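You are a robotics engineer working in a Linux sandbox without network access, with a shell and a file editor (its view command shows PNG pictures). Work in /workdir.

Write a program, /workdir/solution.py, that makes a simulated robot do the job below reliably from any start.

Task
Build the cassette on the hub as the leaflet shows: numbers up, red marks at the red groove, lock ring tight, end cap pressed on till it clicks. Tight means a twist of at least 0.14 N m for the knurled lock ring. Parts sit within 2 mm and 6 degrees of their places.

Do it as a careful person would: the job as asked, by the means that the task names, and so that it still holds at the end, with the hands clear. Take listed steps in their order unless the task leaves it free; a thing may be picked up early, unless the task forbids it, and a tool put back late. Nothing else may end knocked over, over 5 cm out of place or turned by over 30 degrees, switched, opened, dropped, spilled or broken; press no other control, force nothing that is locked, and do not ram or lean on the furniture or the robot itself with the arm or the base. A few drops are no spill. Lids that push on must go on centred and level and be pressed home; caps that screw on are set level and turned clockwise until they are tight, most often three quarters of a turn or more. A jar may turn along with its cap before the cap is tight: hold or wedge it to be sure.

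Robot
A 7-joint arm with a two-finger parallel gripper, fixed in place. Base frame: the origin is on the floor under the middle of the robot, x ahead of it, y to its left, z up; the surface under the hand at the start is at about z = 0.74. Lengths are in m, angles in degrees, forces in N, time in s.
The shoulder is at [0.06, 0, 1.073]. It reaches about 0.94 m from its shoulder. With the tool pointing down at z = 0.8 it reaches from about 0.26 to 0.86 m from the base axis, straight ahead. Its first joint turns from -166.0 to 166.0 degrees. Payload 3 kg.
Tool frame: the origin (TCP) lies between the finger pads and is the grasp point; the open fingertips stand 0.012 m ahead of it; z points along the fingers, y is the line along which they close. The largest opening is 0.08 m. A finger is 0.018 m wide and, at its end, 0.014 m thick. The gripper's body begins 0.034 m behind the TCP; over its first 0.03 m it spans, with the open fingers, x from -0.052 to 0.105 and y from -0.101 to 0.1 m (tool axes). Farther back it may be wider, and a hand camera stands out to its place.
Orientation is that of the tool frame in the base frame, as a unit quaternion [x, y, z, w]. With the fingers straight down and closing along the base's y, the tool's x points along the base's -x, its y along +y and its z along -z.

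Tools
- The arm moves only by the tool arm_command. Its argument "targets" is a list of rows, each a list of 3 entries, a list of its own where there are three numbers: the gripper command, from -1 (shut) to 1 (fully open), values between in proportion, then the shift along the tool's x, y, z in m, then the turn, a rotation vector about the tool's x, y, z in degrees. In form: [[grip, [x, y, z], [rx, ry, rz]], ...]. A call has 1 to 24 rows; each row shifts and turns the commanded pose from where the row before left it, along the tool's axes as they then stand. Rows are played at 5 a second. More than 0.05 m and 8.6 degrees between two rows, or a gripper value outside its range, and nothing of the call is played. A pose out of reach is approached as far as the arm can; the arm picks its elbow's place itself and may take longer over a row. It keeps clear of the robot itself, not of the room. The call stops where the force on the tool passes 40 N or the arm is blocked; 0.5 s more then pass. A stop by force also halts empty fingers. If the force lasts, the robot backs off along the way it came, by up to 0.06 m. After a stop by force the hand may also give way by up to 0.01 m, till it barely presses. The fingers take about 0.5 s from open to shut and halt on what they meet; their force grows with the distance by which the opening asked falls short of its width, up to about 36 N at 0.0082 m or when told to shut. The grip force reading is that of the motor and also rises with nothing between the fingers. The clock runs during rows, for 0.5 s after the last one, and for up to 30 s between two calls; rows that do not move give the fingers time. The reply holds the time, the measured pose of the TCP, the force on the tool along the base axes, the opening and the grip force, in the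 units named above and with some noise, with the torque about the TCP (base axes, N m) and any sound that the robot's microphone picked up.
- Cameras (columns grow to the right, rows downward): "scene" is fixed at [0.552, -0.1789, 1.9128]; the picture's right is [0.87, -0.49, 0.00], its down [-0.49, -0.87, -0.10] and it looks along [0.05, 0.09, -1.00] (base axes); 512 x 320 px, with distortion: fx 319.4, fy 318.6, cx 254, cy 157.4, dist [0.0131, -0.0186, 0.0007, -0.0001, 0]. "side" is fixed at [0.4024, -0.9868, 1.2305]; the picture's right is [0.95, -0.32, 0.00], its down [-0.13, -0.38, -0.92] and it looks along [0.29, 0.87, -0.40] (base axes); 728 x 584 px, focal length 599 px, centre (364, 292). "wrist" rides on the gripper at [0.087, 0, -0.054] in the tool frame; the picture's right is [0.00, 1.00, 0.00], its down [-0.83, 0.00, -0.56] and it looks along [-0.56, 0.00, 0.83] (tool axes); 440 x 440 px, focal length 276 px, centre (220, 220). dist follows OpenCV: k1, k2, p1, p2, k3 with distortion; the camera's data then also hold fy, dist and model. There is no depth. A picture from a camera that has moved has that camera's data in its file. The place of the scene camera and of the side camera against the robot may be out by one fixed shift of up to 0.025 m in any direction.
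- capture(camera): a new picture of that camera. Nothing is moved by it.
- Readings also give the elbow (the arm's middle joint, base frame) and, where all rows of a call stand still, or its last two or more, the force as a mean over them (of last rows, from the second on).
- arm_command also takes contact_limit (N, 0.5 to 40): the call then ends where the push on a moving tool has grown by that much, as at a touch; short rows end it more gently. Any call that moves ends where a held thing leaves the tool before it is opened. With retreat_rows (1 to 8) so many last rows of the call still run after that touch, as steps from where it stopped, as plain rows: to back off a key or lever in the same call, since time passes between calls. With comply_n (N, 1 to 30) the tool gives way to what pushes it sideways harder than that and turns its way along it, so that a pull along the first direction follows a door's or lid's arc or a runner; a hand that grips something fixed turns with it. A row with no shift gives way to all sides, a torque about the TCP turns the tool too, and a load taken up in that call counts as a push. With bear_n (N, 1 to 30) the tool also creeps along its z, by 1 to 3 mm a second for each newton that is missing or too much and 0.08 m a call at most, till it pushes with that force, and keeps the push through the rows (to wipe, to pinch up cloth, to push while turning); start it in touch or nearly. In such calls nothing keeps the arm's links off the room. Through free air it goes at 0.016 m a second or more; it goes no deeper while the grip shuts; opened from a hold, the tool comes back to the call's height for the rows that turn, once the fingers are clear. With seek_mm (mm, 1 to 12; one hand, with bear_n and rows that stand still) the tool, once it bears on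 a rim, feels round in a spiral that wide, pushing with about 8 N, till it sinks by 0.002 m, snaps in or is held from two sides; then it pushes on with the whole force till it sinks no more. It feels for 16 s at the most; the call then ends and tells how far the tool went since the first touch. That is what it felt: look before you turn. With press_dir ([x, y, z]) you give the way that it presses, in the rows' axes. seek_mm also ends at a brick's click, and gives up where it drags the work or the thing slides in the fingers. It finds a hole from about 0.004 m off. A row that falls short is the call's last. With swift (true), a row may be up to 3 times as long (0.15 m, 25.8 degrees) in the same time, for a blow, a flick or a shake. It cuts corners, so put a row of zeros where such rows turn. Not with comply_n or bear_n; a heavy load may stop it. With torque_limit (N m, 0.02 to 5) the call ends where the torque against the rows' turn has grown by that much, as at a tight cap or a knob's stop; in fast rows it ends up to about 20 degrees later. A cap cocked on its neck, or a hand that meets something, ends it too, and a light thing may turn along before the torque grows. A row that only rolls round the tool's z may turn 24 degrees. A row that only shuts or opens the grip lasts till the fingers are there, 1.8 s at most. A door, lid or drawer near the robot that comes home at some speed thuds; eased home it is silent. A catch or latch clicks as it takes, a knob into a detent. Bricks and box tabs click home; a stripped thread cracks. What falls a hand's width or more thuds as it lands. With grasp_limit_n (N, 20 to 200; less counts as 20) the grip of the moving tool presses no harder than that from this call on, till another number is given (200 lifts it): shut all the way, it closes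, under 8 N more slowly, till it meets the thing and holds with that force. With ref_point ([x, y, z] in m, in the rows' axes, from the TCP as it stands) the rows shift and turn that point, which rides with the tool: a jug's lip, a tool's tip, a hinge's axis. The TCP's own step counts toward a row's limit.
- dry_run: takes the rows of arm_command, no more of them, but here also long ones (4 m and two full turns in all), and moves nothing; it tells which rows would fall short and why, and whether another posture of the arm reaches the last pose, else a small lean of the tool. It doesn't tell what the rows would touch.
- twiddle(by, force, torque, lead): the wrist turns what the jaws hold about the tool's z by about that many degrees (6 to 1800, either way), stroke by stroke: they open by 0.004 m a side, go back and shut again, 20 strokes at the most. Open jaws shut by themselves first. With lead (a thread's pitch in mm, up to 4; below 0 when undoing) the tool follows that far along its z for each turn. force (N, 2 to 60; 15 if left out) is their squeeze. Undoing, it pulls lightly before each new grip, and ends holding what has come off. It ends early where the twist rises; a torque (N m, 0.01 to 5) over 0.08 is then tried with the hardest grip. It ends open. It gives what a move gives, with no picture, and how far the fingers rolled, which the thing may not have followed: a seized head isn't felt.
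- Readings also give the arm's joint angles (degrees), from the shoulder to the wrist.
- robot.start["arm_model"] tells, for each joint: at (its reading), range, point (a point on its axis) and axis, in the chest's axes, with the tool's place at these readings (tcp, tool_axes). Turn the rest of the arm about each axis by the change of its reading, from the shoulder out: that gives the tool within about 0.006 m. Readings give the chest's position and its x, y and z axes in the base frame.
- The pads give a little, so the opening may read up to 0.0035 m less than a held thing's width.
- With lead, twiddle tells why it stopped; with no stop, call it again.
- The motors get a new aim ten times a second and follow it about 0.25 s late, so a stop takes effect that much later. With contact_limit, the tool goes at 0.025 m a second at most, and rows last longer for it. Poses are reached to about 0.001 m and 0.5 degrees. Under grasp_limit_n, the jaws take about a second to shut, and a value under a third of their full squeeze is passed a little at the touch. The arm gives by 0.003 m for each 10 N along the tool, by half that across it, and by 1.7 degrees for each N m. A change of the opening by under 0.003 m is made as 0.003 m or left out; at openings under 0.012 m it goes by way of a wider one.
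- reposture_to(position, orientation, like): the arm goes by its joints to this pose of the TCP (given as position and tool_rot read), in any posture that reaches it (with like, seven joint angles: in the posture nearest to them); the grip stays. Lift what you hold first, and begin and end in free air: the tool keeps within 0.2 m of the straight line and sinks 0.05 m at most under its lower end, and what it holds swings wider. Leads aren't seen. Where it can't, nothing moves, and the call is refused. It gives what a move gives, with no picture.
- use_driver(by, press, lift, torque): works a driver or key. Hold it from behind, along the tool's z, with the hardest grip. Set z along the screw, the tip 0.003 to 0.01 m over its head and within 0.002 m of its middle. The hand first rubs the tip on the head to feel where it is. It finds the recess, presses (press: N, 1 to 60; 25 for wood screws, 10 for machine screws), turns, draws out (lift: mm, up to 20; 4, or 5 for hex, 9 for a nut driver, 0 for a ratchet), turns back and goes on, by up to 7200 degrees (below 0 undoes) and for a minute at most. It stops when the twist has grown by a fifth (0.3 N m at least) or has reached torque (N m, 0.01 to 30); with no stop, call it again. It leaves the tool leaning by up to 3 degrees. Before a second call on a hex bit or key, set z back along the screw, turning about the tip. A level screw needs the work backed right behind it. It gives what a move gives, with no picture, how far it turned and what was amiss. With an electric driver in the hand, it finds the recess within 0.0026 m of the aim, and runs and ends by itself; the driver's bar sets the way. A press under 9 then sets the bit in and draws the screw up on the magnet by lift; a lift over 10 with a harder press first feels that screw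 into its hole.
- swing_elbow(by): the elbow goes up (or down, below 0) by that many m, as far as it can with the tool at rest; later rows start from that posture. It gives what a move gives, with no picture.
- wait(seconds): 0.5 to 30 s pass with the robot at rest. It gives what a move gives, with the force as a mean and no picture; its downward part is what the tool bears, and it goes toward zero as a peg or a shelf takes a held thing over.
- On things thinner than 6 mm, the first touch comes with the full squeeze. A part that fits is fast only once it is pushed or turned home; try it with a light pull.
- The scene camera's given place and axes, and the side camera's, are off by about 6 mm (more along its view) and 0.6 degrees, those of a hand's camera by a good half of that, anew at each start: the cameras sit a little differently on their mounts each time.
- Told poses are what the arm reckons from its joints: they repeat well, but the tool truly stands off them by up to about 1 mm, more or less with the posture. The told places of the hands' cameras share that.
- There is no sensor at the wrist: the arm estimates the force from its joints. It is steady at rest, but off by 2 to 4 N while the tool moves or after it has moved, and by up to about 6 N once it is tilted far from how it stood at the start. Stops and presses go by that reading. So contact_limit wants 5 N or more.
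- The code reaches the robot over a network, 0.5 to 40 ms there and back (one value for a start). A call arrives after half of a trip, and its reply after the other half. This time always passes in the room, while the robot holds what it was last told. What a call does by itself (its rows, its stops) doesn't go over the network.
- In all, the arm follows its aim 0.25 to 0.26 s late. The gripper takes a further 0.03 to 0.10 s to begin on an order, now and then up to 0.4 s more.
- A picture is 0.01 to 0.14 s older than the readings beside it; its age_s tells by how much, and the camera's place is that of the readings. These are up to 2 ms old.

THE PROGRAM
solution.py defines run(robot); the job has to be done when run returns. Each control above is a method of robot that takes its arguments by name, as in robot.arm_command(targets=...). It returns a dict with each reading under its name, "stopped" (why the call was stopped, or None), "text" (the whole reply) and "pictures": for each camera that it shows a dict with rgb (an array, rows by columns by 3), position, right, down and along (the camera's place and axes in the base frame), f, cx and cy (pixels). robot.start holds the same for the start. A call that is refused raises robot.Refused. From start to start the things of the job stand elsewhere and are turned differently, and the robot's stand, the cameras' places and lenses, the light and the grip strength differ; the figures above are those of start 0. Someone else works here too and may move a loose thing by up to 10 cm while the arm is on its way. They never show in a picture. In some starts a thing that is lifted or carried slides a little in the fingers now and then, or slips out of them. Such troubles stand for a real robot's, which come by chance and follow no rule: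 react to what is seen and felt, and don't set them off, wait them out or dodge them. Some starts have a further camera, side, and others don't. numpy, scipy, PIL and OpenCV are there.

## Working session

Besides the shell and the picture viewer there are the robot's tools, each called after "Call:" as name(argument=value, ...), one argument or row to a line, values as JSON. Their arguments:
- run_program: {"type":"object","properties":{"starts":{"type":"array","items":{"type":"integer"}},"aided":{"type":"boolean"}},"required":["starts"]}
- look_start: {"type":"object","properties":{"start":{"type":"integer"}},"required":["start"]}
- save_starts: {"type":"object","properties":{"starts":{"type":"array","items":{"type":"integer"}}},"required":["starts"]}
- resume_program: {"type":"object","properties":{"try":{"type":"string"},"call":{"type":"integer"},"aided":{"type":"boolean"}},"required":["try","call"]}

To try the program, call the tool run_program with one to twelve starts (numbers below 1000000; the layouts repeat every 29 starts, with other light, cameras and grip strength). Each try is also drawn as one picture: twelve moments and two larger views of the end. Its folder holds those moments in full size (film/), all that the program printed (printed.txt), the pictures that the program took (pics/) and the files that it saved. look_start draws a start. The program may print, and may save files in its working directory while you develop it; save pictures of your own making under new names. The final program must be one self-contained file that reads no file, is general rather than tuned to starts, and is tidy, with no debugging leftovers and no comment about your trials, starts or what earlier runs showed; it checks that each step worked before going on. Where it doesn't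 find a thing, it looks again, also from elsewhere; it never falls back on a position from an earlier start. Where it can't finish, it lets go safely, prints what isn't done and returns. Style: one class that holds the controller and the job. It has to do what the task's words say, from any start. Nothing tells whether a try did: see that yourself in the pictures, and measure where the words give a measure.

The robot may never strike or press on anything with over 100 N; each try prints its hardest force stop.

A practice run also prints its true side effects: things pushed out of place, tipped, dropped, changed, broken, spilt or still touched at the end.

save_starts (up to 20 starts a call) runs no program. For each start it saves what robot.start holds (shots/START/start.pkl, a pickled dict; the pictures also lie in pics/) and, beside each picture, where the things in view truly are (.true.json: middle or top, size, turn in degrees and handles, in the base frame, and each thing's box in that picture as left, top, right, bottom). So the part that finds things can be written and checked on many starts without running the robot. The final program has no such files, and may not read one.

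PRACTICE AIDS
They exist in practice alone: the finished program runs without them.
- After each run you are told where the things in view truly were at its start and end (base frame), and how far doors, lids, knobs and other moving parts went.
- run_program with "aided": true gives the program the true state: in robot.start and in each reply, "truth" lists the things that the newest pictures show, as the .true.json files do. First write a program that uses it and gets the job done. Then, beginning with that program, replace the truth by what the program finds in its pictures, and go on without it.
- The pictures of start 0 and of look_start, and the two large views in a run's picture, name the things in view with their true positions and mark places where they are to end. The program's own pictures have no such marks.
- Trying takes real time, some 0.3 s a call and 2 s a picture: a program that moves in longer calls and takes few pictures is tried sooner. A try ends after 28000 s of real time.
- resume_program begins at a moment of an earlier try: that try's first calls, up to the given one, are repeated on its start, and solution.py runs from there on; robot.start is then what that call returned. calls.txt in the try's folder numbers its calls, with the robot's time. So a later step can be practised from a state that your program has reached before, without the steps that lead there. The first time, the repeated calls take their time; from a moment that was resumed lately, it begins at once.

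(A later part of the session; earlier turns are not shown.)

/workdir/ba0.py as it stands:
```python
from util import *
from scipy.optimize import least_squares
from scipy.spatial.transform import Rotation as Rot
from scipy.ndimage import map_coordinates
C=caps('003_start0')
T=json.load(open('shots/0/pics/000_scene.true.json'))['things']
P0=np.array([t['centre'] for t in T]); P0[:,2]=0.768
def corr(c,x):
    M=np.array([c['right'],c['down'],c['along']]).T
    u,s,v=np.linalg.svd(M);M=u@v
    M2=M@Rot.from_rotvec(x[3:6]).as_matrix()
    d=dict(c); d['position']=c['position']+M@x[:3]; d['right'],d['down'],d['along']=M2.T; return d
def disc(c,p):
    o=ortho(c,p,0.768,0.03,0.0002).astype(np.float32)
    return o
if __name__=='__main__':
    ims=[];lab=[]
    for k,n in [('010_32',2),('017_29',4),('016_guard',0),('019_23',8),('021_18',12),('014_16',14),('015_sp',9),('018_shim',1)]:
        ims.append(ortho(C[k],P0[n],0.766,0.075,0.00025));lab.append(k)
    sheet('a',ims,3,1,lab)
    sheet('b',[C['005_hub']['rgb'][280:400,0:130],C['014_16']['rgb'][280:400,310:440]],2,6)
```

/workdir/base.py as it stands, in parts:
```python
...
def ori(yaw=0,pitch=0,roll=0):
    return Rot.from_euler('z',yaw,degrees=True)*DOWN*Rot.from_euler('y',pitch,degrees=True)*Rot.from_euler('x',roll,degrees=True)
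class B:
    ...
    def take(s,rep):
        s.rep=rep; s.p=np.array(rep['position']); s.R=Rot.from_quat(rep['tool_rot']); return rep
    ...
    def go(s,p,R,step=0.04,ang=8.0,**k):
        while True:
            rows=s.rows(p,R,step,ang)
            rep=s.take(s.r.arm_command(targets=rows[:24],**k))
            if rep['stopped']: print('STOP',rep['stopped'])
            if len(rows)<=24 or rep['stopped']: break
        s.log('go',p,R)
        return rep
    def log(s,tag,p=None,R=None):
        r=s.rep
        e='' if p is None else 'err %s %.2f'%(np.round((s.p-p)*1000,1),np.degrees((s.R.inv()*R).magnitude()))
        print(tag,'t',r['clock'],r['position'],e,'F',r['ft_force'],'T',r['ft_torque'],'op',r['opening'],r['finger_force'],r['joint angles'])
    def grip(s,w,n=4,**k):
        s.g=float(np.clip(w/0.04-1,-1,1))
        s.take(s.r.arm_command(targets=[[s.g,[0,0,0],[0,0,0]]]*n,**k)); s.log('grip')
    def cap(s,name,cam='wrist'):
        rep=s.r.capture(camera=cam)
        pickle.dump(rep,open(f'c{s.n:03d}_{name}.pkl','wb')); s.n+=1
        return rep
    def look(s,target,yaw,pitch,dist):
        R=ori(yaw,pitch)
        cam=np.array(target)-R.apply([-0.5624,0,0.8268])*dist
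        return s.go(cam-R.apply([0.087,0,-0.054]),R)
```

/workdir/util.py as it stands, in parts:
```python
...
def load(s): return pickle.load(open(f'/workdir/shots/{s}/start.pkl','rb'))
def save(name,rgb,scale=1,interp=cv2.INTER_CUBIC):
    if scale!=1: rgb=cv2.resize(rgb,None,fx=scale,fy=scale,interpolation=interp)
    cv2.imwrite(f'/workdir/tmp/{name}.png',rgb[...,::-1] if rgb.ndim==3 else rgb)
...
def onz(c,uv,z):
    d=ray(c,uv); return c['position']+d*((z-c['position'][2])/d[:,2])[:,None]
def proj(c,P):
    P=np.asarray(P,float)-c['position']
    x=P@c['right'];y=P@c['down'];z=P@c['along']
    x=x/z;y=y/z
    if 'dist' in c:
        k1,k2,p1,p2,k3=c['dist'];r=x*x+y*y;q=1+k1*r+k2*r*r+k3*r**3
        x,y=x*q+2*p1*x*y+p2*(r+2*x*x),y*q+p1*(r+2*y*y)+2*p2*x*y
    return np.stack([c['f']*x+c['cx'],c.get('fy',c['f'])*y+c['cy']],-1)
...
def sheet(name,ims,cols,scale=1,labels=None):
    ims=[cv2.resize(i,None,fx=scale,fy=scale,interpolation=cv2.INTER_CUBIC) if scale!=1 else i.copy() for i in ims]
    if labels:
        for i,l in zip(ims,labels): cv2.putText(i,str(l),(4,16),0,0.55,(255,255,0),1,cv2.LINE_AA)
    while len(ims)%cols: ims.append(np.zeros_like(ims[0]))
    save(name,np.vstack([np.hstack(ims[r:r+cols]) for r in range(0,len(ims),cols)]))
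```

View /workdir/tmp/a.png

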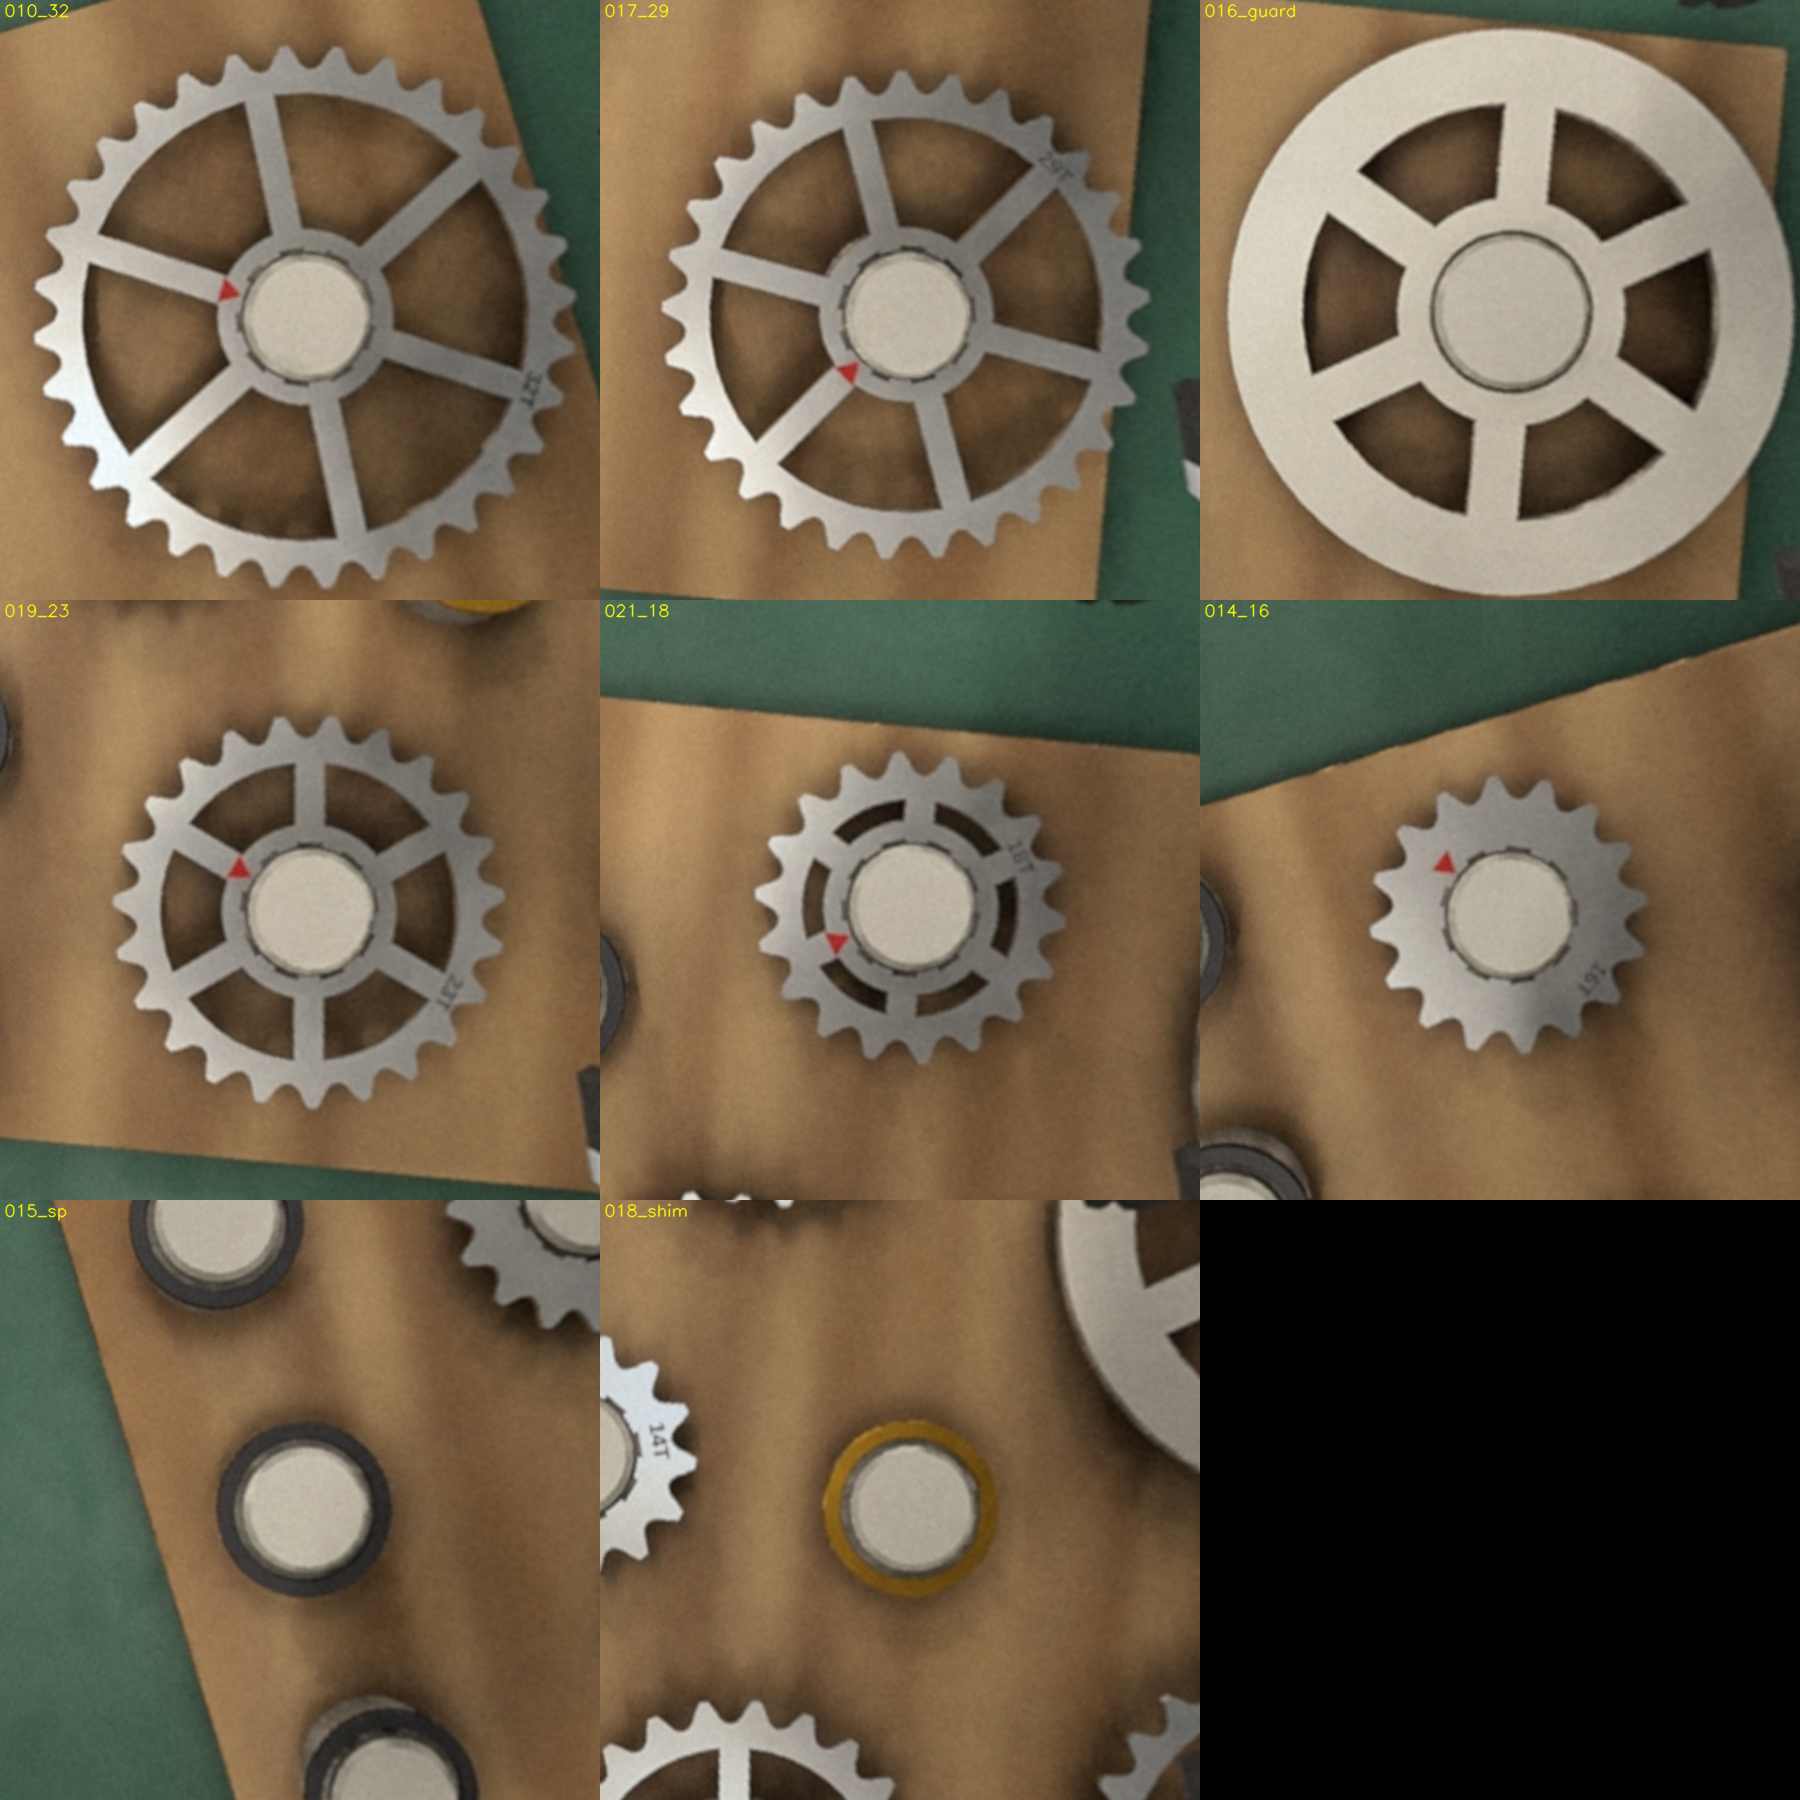

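View /workdir/tmp/b.png

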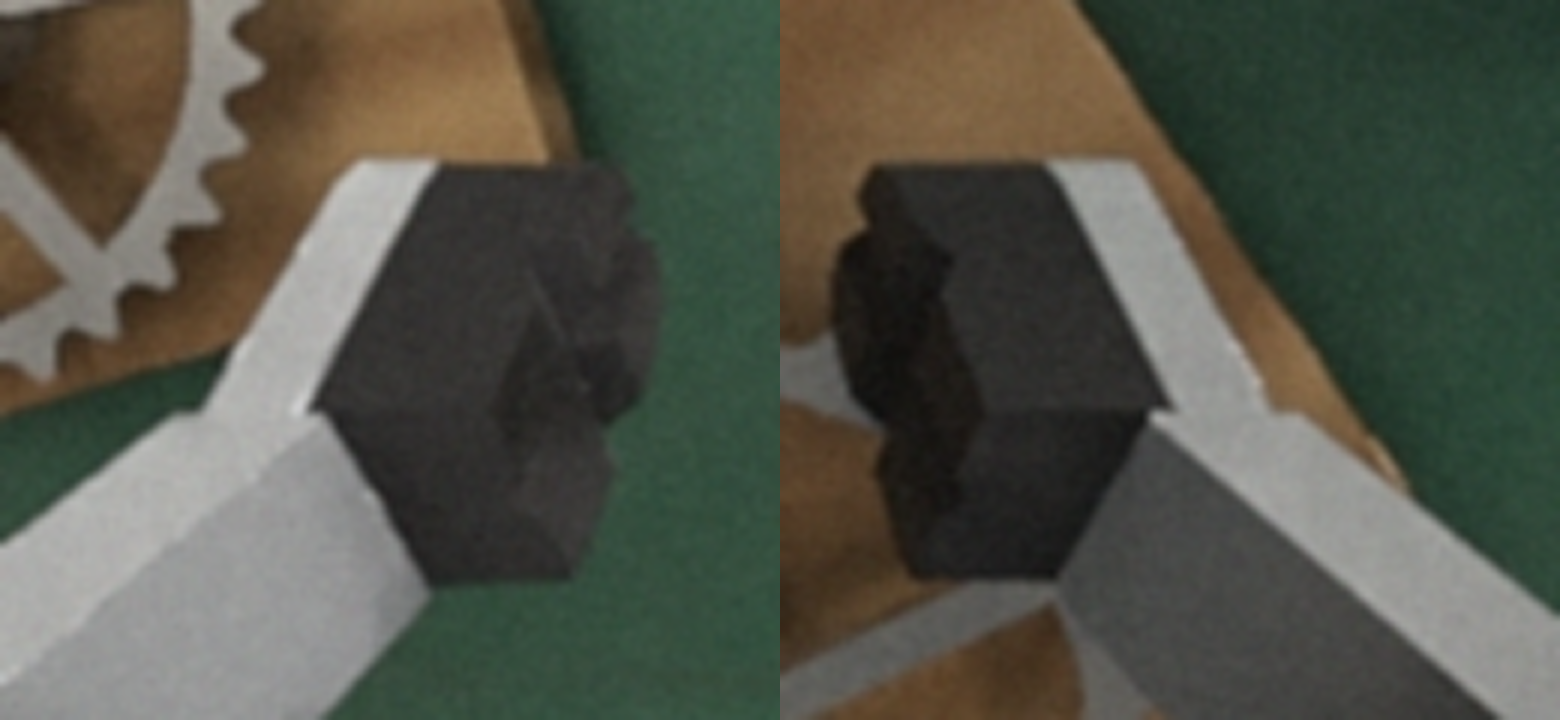

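```bash
cd /workdir; cat > ba1.py <<'E'
from ba0 import *
import re
# told mount
lines=[l for l in open('runs/003_start0/printed.txt') if l.startswith('go')]
def pegfit(c,p,z=0.768,r=0.0148):
    a=np.linspace(0,2*np.pi,60,endpoint=False); u=np.stack([np.cos(a),np.sin(a),0*a],1)
    g=c['rgb'].astype(np.float32).min(2)
    g=cv2.GaussianBlur(g,(0,0),0.6)
    best=None
    q=np.array([p[0],p[1],z])
    offs=np.array([[i,j,0] for i in np.arange(-8,8.1,.5) for j in np.arange(-8,8.1,.5)])*1e-3
    def samp(P):
        uv=proj(c,P); return map_coordinates(g,[uv[...,1],uv[...,0]],order=1,mode='nearest')
    s=(samp(q+offs[:,None]+u*(r-0.001))-samp(q+offs[:,None]+u*(r+0.0015)))
    s=np.clip(s,-30,30).mean(1); q=q+offs[s.argmax()]
    t=np.arange(-2,2.01,.1)*1e-3
    pr=samp(q+u[:,None]*(r+t)[None,:,None]); d=-np.gradient(pr,axis=1)
    k=d.argmax(1); pts=q+u*(r+t[k])[:,None]
    return proj(c,pts),s.max(),r+t[k]
obs=[]
for k,c in C.items():
    if 'leaf' in k: continue
    for i,p in enumerate(P0):
        uv=proj(c,p)
        dist=(p-c['position'])@c['along']
        if dist<0 or dist>0.33 or uv.min()<45 or uv.max()>395 or (uv[1]>270 and abs(uv[0]-220)>50): continue
        e,s,rr=pegfit(c,p)
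        if s>15: obs.append((k,i,e)); print(k,i,round(s,1),np.round(np.median(rr)*1e3,2))
def res(x):
    out=[]
    for k,i,e in obs:
        c=corr(C[k],x[:6]); w=onz(c,e,x[6]); 
        dist=np.linalg.norm(w-c['position'],axis=1)
        out.append((np.linalg.norm(w[:,:2]-x[8+2*i:10+2*i],axis=1)-x[7])*276/dist)
    out.append((x[8:]-P0[:,:2].ravel())*10)
    return np.concatenate(out)
x=np.r_[np.zeros(6),0.768,0.015,P0[:,:2].ravel()]
r=least_squares(res,x,loss='soft_l1',f_scale=0.4,x_scale=1e-3)
print(r.x[:8]*1e3,np.degrees(r.x[3:6])); print((r.x[8:].reshape(-1,2)-P0[:,:2])*1e3); print(np.median(abs(r.fun)))
np.save('cal0.npy',r.x[:6])
E
python3 ba1.py; python3 -c "
from util import *
from scipy.spatial.transform import Rotation as Rot
for i in range(29):
    d=load(i);c=d['pictures']['wrist'];m=d['arm_model'];R=np.array(m['tool_axes']).T
    print(i,R.T@(c['position']-d['position'])*1e3,R.T@c['along'],R.T@c['right'],c['f'],c['cx'],c['cy'],'dist' in c, (np.array(m['tcp'])+d['chest position']-d['position'])*1e3)
"
```

```text
006_hub 4 29.5 14.8
010_32 2 30.0 15.3
011_26 2 30.0 15.3
012_20 2 30.0 15.3
013_12 11 30.0 15.4
014_16 7 30.0 15.4
014_16 14 29.9 15.0
015_sp 7 30.0 14.75
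015_sp 9 30.0 15.15
017_29 4 30.0 15.3
018_shim 1 30.0 15.35
019_23 8 30.0 15.3
020_14 1 30.0 15.5
020_14 5 30.0 15.3
020_14 15 30.0 15.4
021_18 12 30.0 15.3
[-63.6792 -11.4734  27.0038  -4.5723  -3.7203   1.1292 740.122   15.1683] [-0.262  -0.2132  0.0647]
[[  0.       0.    ]
 [  9.3009 -66.3336]
 [-24.7528 -62.7219]
 [  0.       0.    ]
 [  8.6091 -66.8726]
 [  9.1874 -66.028 ]
 [  0.       0.    ]
 [-24.8043 -61.5601]
 [  9.2155 -66.5303]
 [-25.4638 -60.9631]
 [  0.       0.    ]
 [-25.3019 -61.2817]
 [  9.2325 -65.7462]
 [  0.       0.    ]
 [-24.0928 -62.3262]
 [ 10.31   -66.4451]]
0.3946046307258582
0 [ 85.7674  -0.0709 -54.3515] [-0.5619  0.0007  0.8271] [ 0.0007  1.     -0.0002] 275.9 220.0 220.0 False [0.1 0.1 0. ]
1 [ 86.9671   0.6901 -54.2517] [-0.5623  0.0003  0.8269] [0.0005 1.     0.0001] 275.9 220.0 220.0 False [-0.1  0.1  0. ]
2 [ 86.7261   0.6441 -54.257 ] [-0.5623 -0.0001  0.8269] [-0.0008  1.     -0.0004] 275.9 220.0 220.0 False [0.2 0.1 0.1]
3 [ 86.0925  -0.414  -54.272 ] [-0.5621  0.0001  0.827 ] [-0.0002  1.     -0.0003] 275.9 220.0 220.0 False [ 0.  -0.1  0.2]
4 [ 86.0379  -0.0882 -54.0398] [-0.5627  0.0005  0.8266] [0.0009 1.     0.0001] 275.9 220.0 220.0 False [-0.1 -0.1  0. ]
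5 [ 86.7034   0.3828 -54.1351] [-0.5633  0.0001  0.8262] [0.0014 1.     0.0008] 275.9 220.0 220.0 False [0. 0. 0.]
6 [ 87.0383   0.4957 -54.4389] [-0.5621 -0.0001  0.8271] [0.0007 1.     0.0005] 275.9 220.0 220.0 False [-0.1 -0.2  0.1]
7 [ 86.9458   0.3109 -53.8876] [-0.5627 -0.0008  0.8268] [-0.0006  1.      0.0006] 275.9 220.0 220.0 False [ 0.1  0.1 -0.3]
8 [ 86.022    0.4388 -53.8654] [-0.5628 -0.0009  0.8267] [-0.0015  1.      0.0001] 275.9 220.0 220.0 False [ 0.2 -0.2 -0.1]
9 [ 87.3217   0.0175 -54.2651] [-0.5629 -0.0007  0.8266] [-0.0013  1.     -0.    ] 275.9 220.0 220.0 False [-0.1  0.   0.1]
10 [ 85.9783  -0.071  -54.3344] [-0.5631 -0.0003  0.8264] [-0.0004  1.      0.0003] 275.9 220.0 220.0 False [ 0.  -0.1  0. ]
11 [ 86.4001  -0.6914 -54.3   ] [-0.5631  0.0002  0.8264] [-0.0001  1.     -0.0004] 275.9 220.0 220.0 False [-0.1  0.1  0. ]
12 [ 85.9547   0.2359 -54.314 ] [-0.563  -0.0001  0.8264] [-0.001   1.     -0.0007] 275.9 220.0 220.0 False [-0.2 -0.1 -0.1]
13 [ 87.4166   0.2264 -54.2739] [-0.5608 -0.0008  0.828 ] [0.0002 1.     0.0011] 275.9 220.0 220.0 False [-0.2  0.2 -0.2]
14 [ 87.0729   0.0304 -54.2436] [-0.5622 -0.0013  0.8269] [-0.0012  1.      0.0007] 275.9 220.0 220.0 False [-0.1  0.  -0.2]
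15 [ 86.      -0.0902 -54.1001] [-0.5615  0.0009  0.8274] [ 0.0002  1.     -0.0009] 275.9 220.0 220.0 False [0.2 0.1 0. ]
16 [ 86.1728  -0.5163 -54.343 ] [-0.5626  0.0001  0.8268] [0.0002 1.     0.0001] 275.9 220.0 220.0 False [0.3 0.2 0. ]
17 [ 86.1218   0.3143 -54.1653] [-0.5604  0.0011  0.8283] [ 0.0002  1.     -0.0012] 275.9 220.0 220.0 False [ 0.1 -0.1  0.1]
18 [ 85.8839  -0.1161 -54.0259] [-0.5618 -0.0001  0.8273] [-0.001   1.     -0.0004] 275.9 220.0 220.0 False [-0.1  0.  -0. ]
19 [ 87.0056   0.2196 -54.0914] [-0.5625  0.0015  0.8268] [ 0.0008  1.     -0.0012] 275.9 220.0 220.0 False [0.  0.  0.2]
20 [ 85.9674   0.3372 -54.4513] [-0.5615 -0.0025  0.8275] [-0.0024  1.      0.0013] 275.9 220.0 220.0 False [-0.1  0.   0.2]
21 [ 87.2001   0.3576 -54.3001] [-0.5637 -0.0002  0.8259] [0.0003 1.     0.0005] 275.9 220.0 220.0 False [ 0.   0.  -0.1]
22 [ 86.8438  -0.3729 -54.2301] [-0.5625 -0.0001  0.827 ] [-0.0005  1.     -0.0003] 275.9 220.0 220.0 False [-0.1  0.1 -0.1]
23 [ 86.5202  -0.7751 -54.0658] [-0.5631  0.0002  0.8265] [0.0006 1.     0.0002] 275.9 220.0 220.0 False [ 0.   0.1 -0.2]
24 [ 87.227   -0.4632 -54.1569] [-0.5617 -0.0008  0.8273] [-0.0009  1.      0.0004] 275.9 220.0 220.0 False [-0.1  0.1  0. ]
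25 [ 86.7389   0.5089 -54.4446] [-0.5628 -0.0005  0.8265] [0.0003 1.0001 0.0007] 275.9 220.0 220.0 False [ 0.  0. -0.]
26 [ 86.7838  -0.5642 -54.3263] [-0.5625  0.0005  0.8269] [0.0015 1.     0.0004] 275.9 220.0 220.0 False [-0.1  0.  -0. ]
27 [ 87.2732   0.2181 -54.2436] [-0.5634  0.0005  0.8262] [0.0011 1.     0.0001] 275.9 220.0 220.0 False [-0.  -0.1 -0.1]
28 [ 86.1162  -0.2312 -54.0742] [-0.563  -0.      0.8264] [-0.0002  1.     -0.    ] 275.9 220.0 220.0 False [0.  0.3 0. ]
```

```bash
cd /workdir; python3 - <<'E'
s=open('base.py').read()
s=s.replace("""        pickle.dump(rep,""","""        rep['pose']={k:s.rep[k] for k in ('position','tool_rot','opening','joint angles')}
        pickle.dump(rep,""")
open('base.py','w').write(s)
E
cat base.py > solution.py; cat >> solution.py <<'E'
def run(robot):
    b=B(robot)
    hub=np.array([0.614,-0.083,0.89])
    b.go([0.6,-0.08,1.05],ori())
    for yaw in [0,-45,-90,-135]:
        b.go(hub+[0,0,0.03],ori(yaw)); b.cap('hubyaw')
    for yaw in [45,90,135,180]:
        b.go(hub+[0,0,0.03],ori(yaw-45))
        b.go(hub+[0,0,0.03],ori(yaw)); b.cap('hubyaw')
    b.go(hub+[0,0,0.1],ori(90)); b.cap('hubhi')
    b.go(hub+[0,0,0.1],ori(0)); b.cap('hubhi')
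    b.go(hub+[0,0,0.1],ori(-90)); b.cap('hubhi')
    b.go(hub+[0,0,0.05],ori(0))
    for pitch in [34,17,-25,-45]:
        b.look(hub,0,pitch,0.125); b.cap('hubpitch')
    b.go(hub+[0,0,0.05],ori(0))
    for roll in [-25,25]:
        b.go(hub+[0,0,0.045],ori(0,0,roll)); b.cap('hubroll')
    b.go(hub+[0,0,0.03],ori(0))
    print('small moves')
    for d in [[0,0,0],[.0003,0,0],[.0003,0,0],[.0003,0,0],[-.0003,0,0],[-.0003,0,0],[-.0003,0,0],[0,.0003,0],[0,.0003,0],[0,-.0003,0],[0,-.0003,0],[0,0,0.001],[0,0,0.001],[0,0,-.002],[0,0,0],[0,0,0]]:
        b.take(robot.arm_command(targets=[[1,d,[0,0,0]]])); b.log(str(d)); print(b.rep['tool_rot'])
    b.take(robot.wait(seconds=2)); b.log('wait')
    b.go([0.4,-0.07,0.9],ori(0)); b.cap('open')
    for w in [0.05,0.02,0.0]:
        b.grip(w); b.cap('fingers')
    b.grip(0.08)
    b.go([0.5,-0.3,0.9],ori(-20))
    b.go([0.624,-0.519,0.80],ori(-40)); b.cap('20')
    b.go([0.70,-0.43,0.80],ori(-40,-15)); b.cap('26')
    b.go([0.538,-0.309,0.85],ori(0))
    for yaw in [0,-90,0,90]:
        b.go([0.538,-0.309,0.80],ori(yaw)); b.cap('16')
    b.go([0.538,-0.309,0.85],ori(0))
    b.go([0.42,-0.2,0.9],ori(0))
    b.look([0.45,-0.133,0.75],45,-40,0.135); b.cap('cap')
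    b.go([0.40,-0.1,0.9],ori(0))
    b.look([0.47,-0.025,0.75],-30,-40,0.135); b.cap('ring')
    b.go([0.40,-0.05,1.0],ori())
E
```

```text
(no output)
```

```bash
cd /workdir; python3 -c "
from util import *
D={}
for i in range(29):
    names={}
    for c in ['scene','wrist','side']:
        for t in json.load(open(f'shots/{i}/pics/000_{c}.true.json'))['things']:
            names[(t['name'],tuple(t['centre']))]=t
    for (n,c),t in names.items(): D.setdefault(n,[]).append(np.hypot(c[0]-0.06,c[1]))
for n,v in D.items(): print(n,np.sort(v)[[0,len(v)//2]],np.sort(v)[-8:])
ims=[]
for i in range(29):
    im=load(i)['pictures']['side']['rgb']; ims.append(im)
sheet('a',ims[:15],5,0.5,range(15))
"
```

```text
spoke guard [0.5969 0.7254] [0.7813 0.7828 0.7836 0.7872 0.7943 0.8227 0.8361 0.8642]
gold shim [0.5027 0.5993] [0.658  0.6589 0.659  0.6602 0.6801 0.7155 0.7237 0.7391]
thirty-two tooth sprocket [0.5888 0.7313] [0.779  0.7836 0.7842 0.7866 0.7932 0.794  0.7954 0.8014]
black spacer [0.3108 0.53  ] [0.695  0.6987 0.7087 0.7113 0.7123 0.7398 0.7435 0.7566]
twenty-nine tooth sprocket [0.5494 0.6982] [0.7331 0.744  0.7494 0.7518 0.7815 0.8052 0.8133 0.8411]
twenty-six tooth sprocket [0.7039 0.8201] [0.8674 0.8682 0.8698 0.8773 0.878  0.8819 0.8843 0.8843]
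twenty-three tooth sprocket [0.4179 0.5526] [0.5901 0.5994 0.606  0.6062 0.6361 0.6601 0.67   0.7011]
twenty tooth sprocket [0.6074 0.7459] [0.7788 0.7864 0.7908 0.7991 0.8011 0.8146 0.8178 0.8204]
eighteen tooth sprocket [0.4528 0.6071] [0.6637 0.6644 0.6727 0.6794 0.6802 0.6826 0.7136 0.7536]
sixteen tooth sprocket [0.4607 0.5933] [0.6384 0.6414 0.6421 0.6459 0.6498 0.6512 0.6529 0.6578]
```

Call:
run_program(
  starts=[0],
)

```text
start 0: the program ran to its end; ended at 103 s after 90 calls; force stops 0; side effects: none; picture: runs/004_start0/film.png
truly, at the start (base frame, m): spoke guard middle [0.693, 0.269, 0.765], turned -95.0 degrees; gold shim middle [0.586, 0.198, 0.765], turned -95.0 degrees; thirty-two tooth sprocket middle [0.681, -0.313, 0.765], turned -108.0 degrees; black spacer middle [0.439, 0.071, 0.765], turned -95.0 degrees; twenty-nine tooth sprocket middle [0.688, 0.104, 0.765], turned -45.0 degrees; black spacer middle [0.446, 0.146, 0.765], turned -95.0 degrees; twenty-six tooth sprocket middle [0.741, -0.457, 0.765], turned -53.0 degrees; black spacer middle [0.447, -0.317, 0.765], turned -73.0 degrees; twenty-three tooth sprocket middle [0.542, 0.102, 0.765], turned -120.0 degrees; black spacer middle [0.469, -0.389, 0.765], turned -73.0 degrees; twenty tooth sprocket middle [0.624, -0.519, 0.765], turned -13.0 degrees; black spacer middle [0.491, -0.461, 0.765], turned -73.0 degrees; eighteen tooth sprocket middle [0.552, 0.312, 0.765], turned -65.0 degrees; black spacer middle [0.513, -0.532, 0.765], turned -73.0 degrees; sixteen tooth sprocket middle [0.538, -0.309, 0.765], turned -128.0 degrees; black spacer middle [0.459, 0.29, 0.765], turned -95.0 degrees
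truly, at the end (base frame, m): spoke guard middle [0.693, 0.269, 0.765], turned -95.0 degrees; gold shim middle [0.586, 0.198, 0.765], turned -95.0 degrees; thirty-two tooth sprocket middle [0.681, -0.313, 0.765], turned -108.0 degrees; black spacer middle [0.439, 0.071, 0.765], turned -95.0 degrees; twenty-nine tooth sprocket middle [0.688, 0.104, 0.765], turned -45.0 degrees; black spacer middle [0.446, 0.146, 0.765], turned -95.0 degrees; twenty-six tooth sprocket middle [0.741, -0.457, 0.765], turned -53.0 degrees; black spacer middle [0.447, -0.317, 0.765], turned -73.0 degrees; twenty-three tooth sprocket middle [0.542, 0.102, 0.765], turned -120.0 degrees; black spacer middle [0.469, -0.389, 0.765], turned -73.0 degrees; twenty tooth sprocket middle [0.624, -0.519, 0.765], turned -13.0 degrees; black spacer middle [0.491, -0.461, 0.765], turned -73.0 degrees; eighteen tooth sprocket middle [0.552, 0.312, 0.765], turned -65.0 degrees; black spacer middle [0.513, -0.532, 0.765], turned -73.0 degrees; sixteen tooth sprocket middle [0.538, -0.309, 0.765], turned -128.0 degrees; black spacer middle [0.459, 0.29, 0.765], turned -95.0 degrees
2, 0.16] op 0.0 27.7 [112.3, 29.0, -114.9, 162.6, 44.7, 39.4, -42.8]
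grip t 72.1 [0.4002, -0.0688, 0.8997]  F [-0.2, -0.3, 1.7] T [0.19, -0.22, 0.15] op 0.0799 0.1 [112.3, 29.0, -114.9, 162.6, 44.7, 39.4, -42.8]
go t 74.0 [0.4995, -0.3008, 0.8996] err [-0.5 -0.8 -0.4] 0.41 F [-0.2, -0.1, 1.1] T [0.22, -0.06, 0.18] op 0.0799 0.0 [27.1, 26.2, -61.5, 128.7, 34.1, 43.8, -38.2]
go t 76.0 [0.6225, -0.519, 0.8015] err [-1.5  0.   1.5] 0.61 F [0.1, -0.5, 0.3] T [0.13, -0.02, 0.2] op 0.0799 0.0 [-17.5, 69.8, -43.6, 62.3, 45.8, 63.7, -19.8]
go t 77.2 [0.6986, -0.4311, 0.8002] err [-1.4 -1.1  0.2] 0.17 F [-0.9, -2.2, 0.7] T [0.45, -0.11, 0.1] op 0.0799 0.0 [-2.8, 64.8, -41.9, 78.2, 53.8, 40.7, -19.9]
go t 79.2 [0.5388, -0.3091, 0.85] err [ 0.8 -0.1  0. ] 0.36 F [-0.9, -1.1, 1.0] T [0.26, -0.14, 0.11] op 0.0799 0.1 [13.7, 33.6, -46.6, 121.1, 38.3, 40.7, -58.5]
go t 80.2 [0.5377, -0.3087, 0.8] err [-0.3  0.3  0. ] 0.34 F [-1.0, -0.9, 0.9] T [0.16, -0.11, 0.11] op 0.0799 0.1 [9.9, 39.7, -41.5, 119.4, 44.1, 37.6, -62.2]
go t 83.2 [0.5373, -0.3083, 0.8] err [-0.7  0.7  0. ] 0.28 F [-0.8, -1.0, -0.1] T [0.21, -0.24, 0.13] op 0.0799 0.0 [20.9, 48.4, -53.6, 118.1, 57.7, 45.1, 20.9]
go t 86.2 [0.5387, -0.3092, 0.7999] err [ 0.7 -0.2 -0.1] 0.34 F [-0.2, -0.6, 0.2] T [0.2, -0.18, 0.07] op 0.0799 0.0 [10.3, 40.1, -41.9, 119.3, 44.8, 37.6, -62.7]
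go t 89.2 [0.5376, -0.3092, 0.7996] err [-0.4 -0.2 -0.4] 0.46 F [0.1, -0.9, 0.8] T [0.16, -0.13, 0.24] op 0.0799 0.1 [-5.4, 33.1, -25.9, 121.4, 27.2, 30.9, -141.1]
go t 92.2 [0.5377, -0.3096, 0.8507] err [-0.3 -0.6  0.7] 0.28 F [-0.3, -1.1, -0.4] T [0.3, -0.24, -0.12] op 0.0799 0.2 [13.6, 33.5, -46.6, 121.2, 38.1, 41.0, -58.3]
go t 94.1 [0.4201, -0.2006, 0.9003] err [ 0.1 -0.6  0.3] 0.36 F [0.0, -0.5, 0.8] T [0.35, -0.07, 0.04] op 0.0799 0.0 [82.5, 13.0, -108.1, 152.9, 22.6, 33.6, -45.2]
go t 96.2 [0.4298, -0.1522, 0.8011] err [-0.   1.  -0.2] 0.24 F [-0.7, 0.5, 1.8] T [0.12, -0.16, 0.26] op 0.0799 0.1 [78.3, -35.8, -114.3, 154.2, 50.1, 10.2, -136.2]
go t 98.5 [0.4, -0.1007, 0.9003] err [ 0.  -0.7  0.3] 0.16 F [-1.3, -1.5, -0.4] T [0.18, -0.35, 0.07] op 0.0799 0.1 [97.2, 40.3, -104.1, 159.6, 56.9, 48.7, -56.2]
go t 100.4 [0.4449, -0.0113, 0.8011] err [-0.4 -0.6 -0.2] 0.38 F [-1.4, -1.3, 0.2] T [0.23, -0.26, 0.27] op 0.0799 0.0 [95.9, 59.3, -59.7, 150.3, 150.4, 16.2, -64.6]
go t 102.8 [0.4006, -0.0495, 0.9999] err [ 0.6  0.5 -0.1] 0.68 F [-0.7, 0.8, -0.4] T [0.05, -0.18, 0.04] op 0.0799 0.0 [120.4, 47.5, -128.1, 157.5, 40.0, 63.6, -40.0]
```

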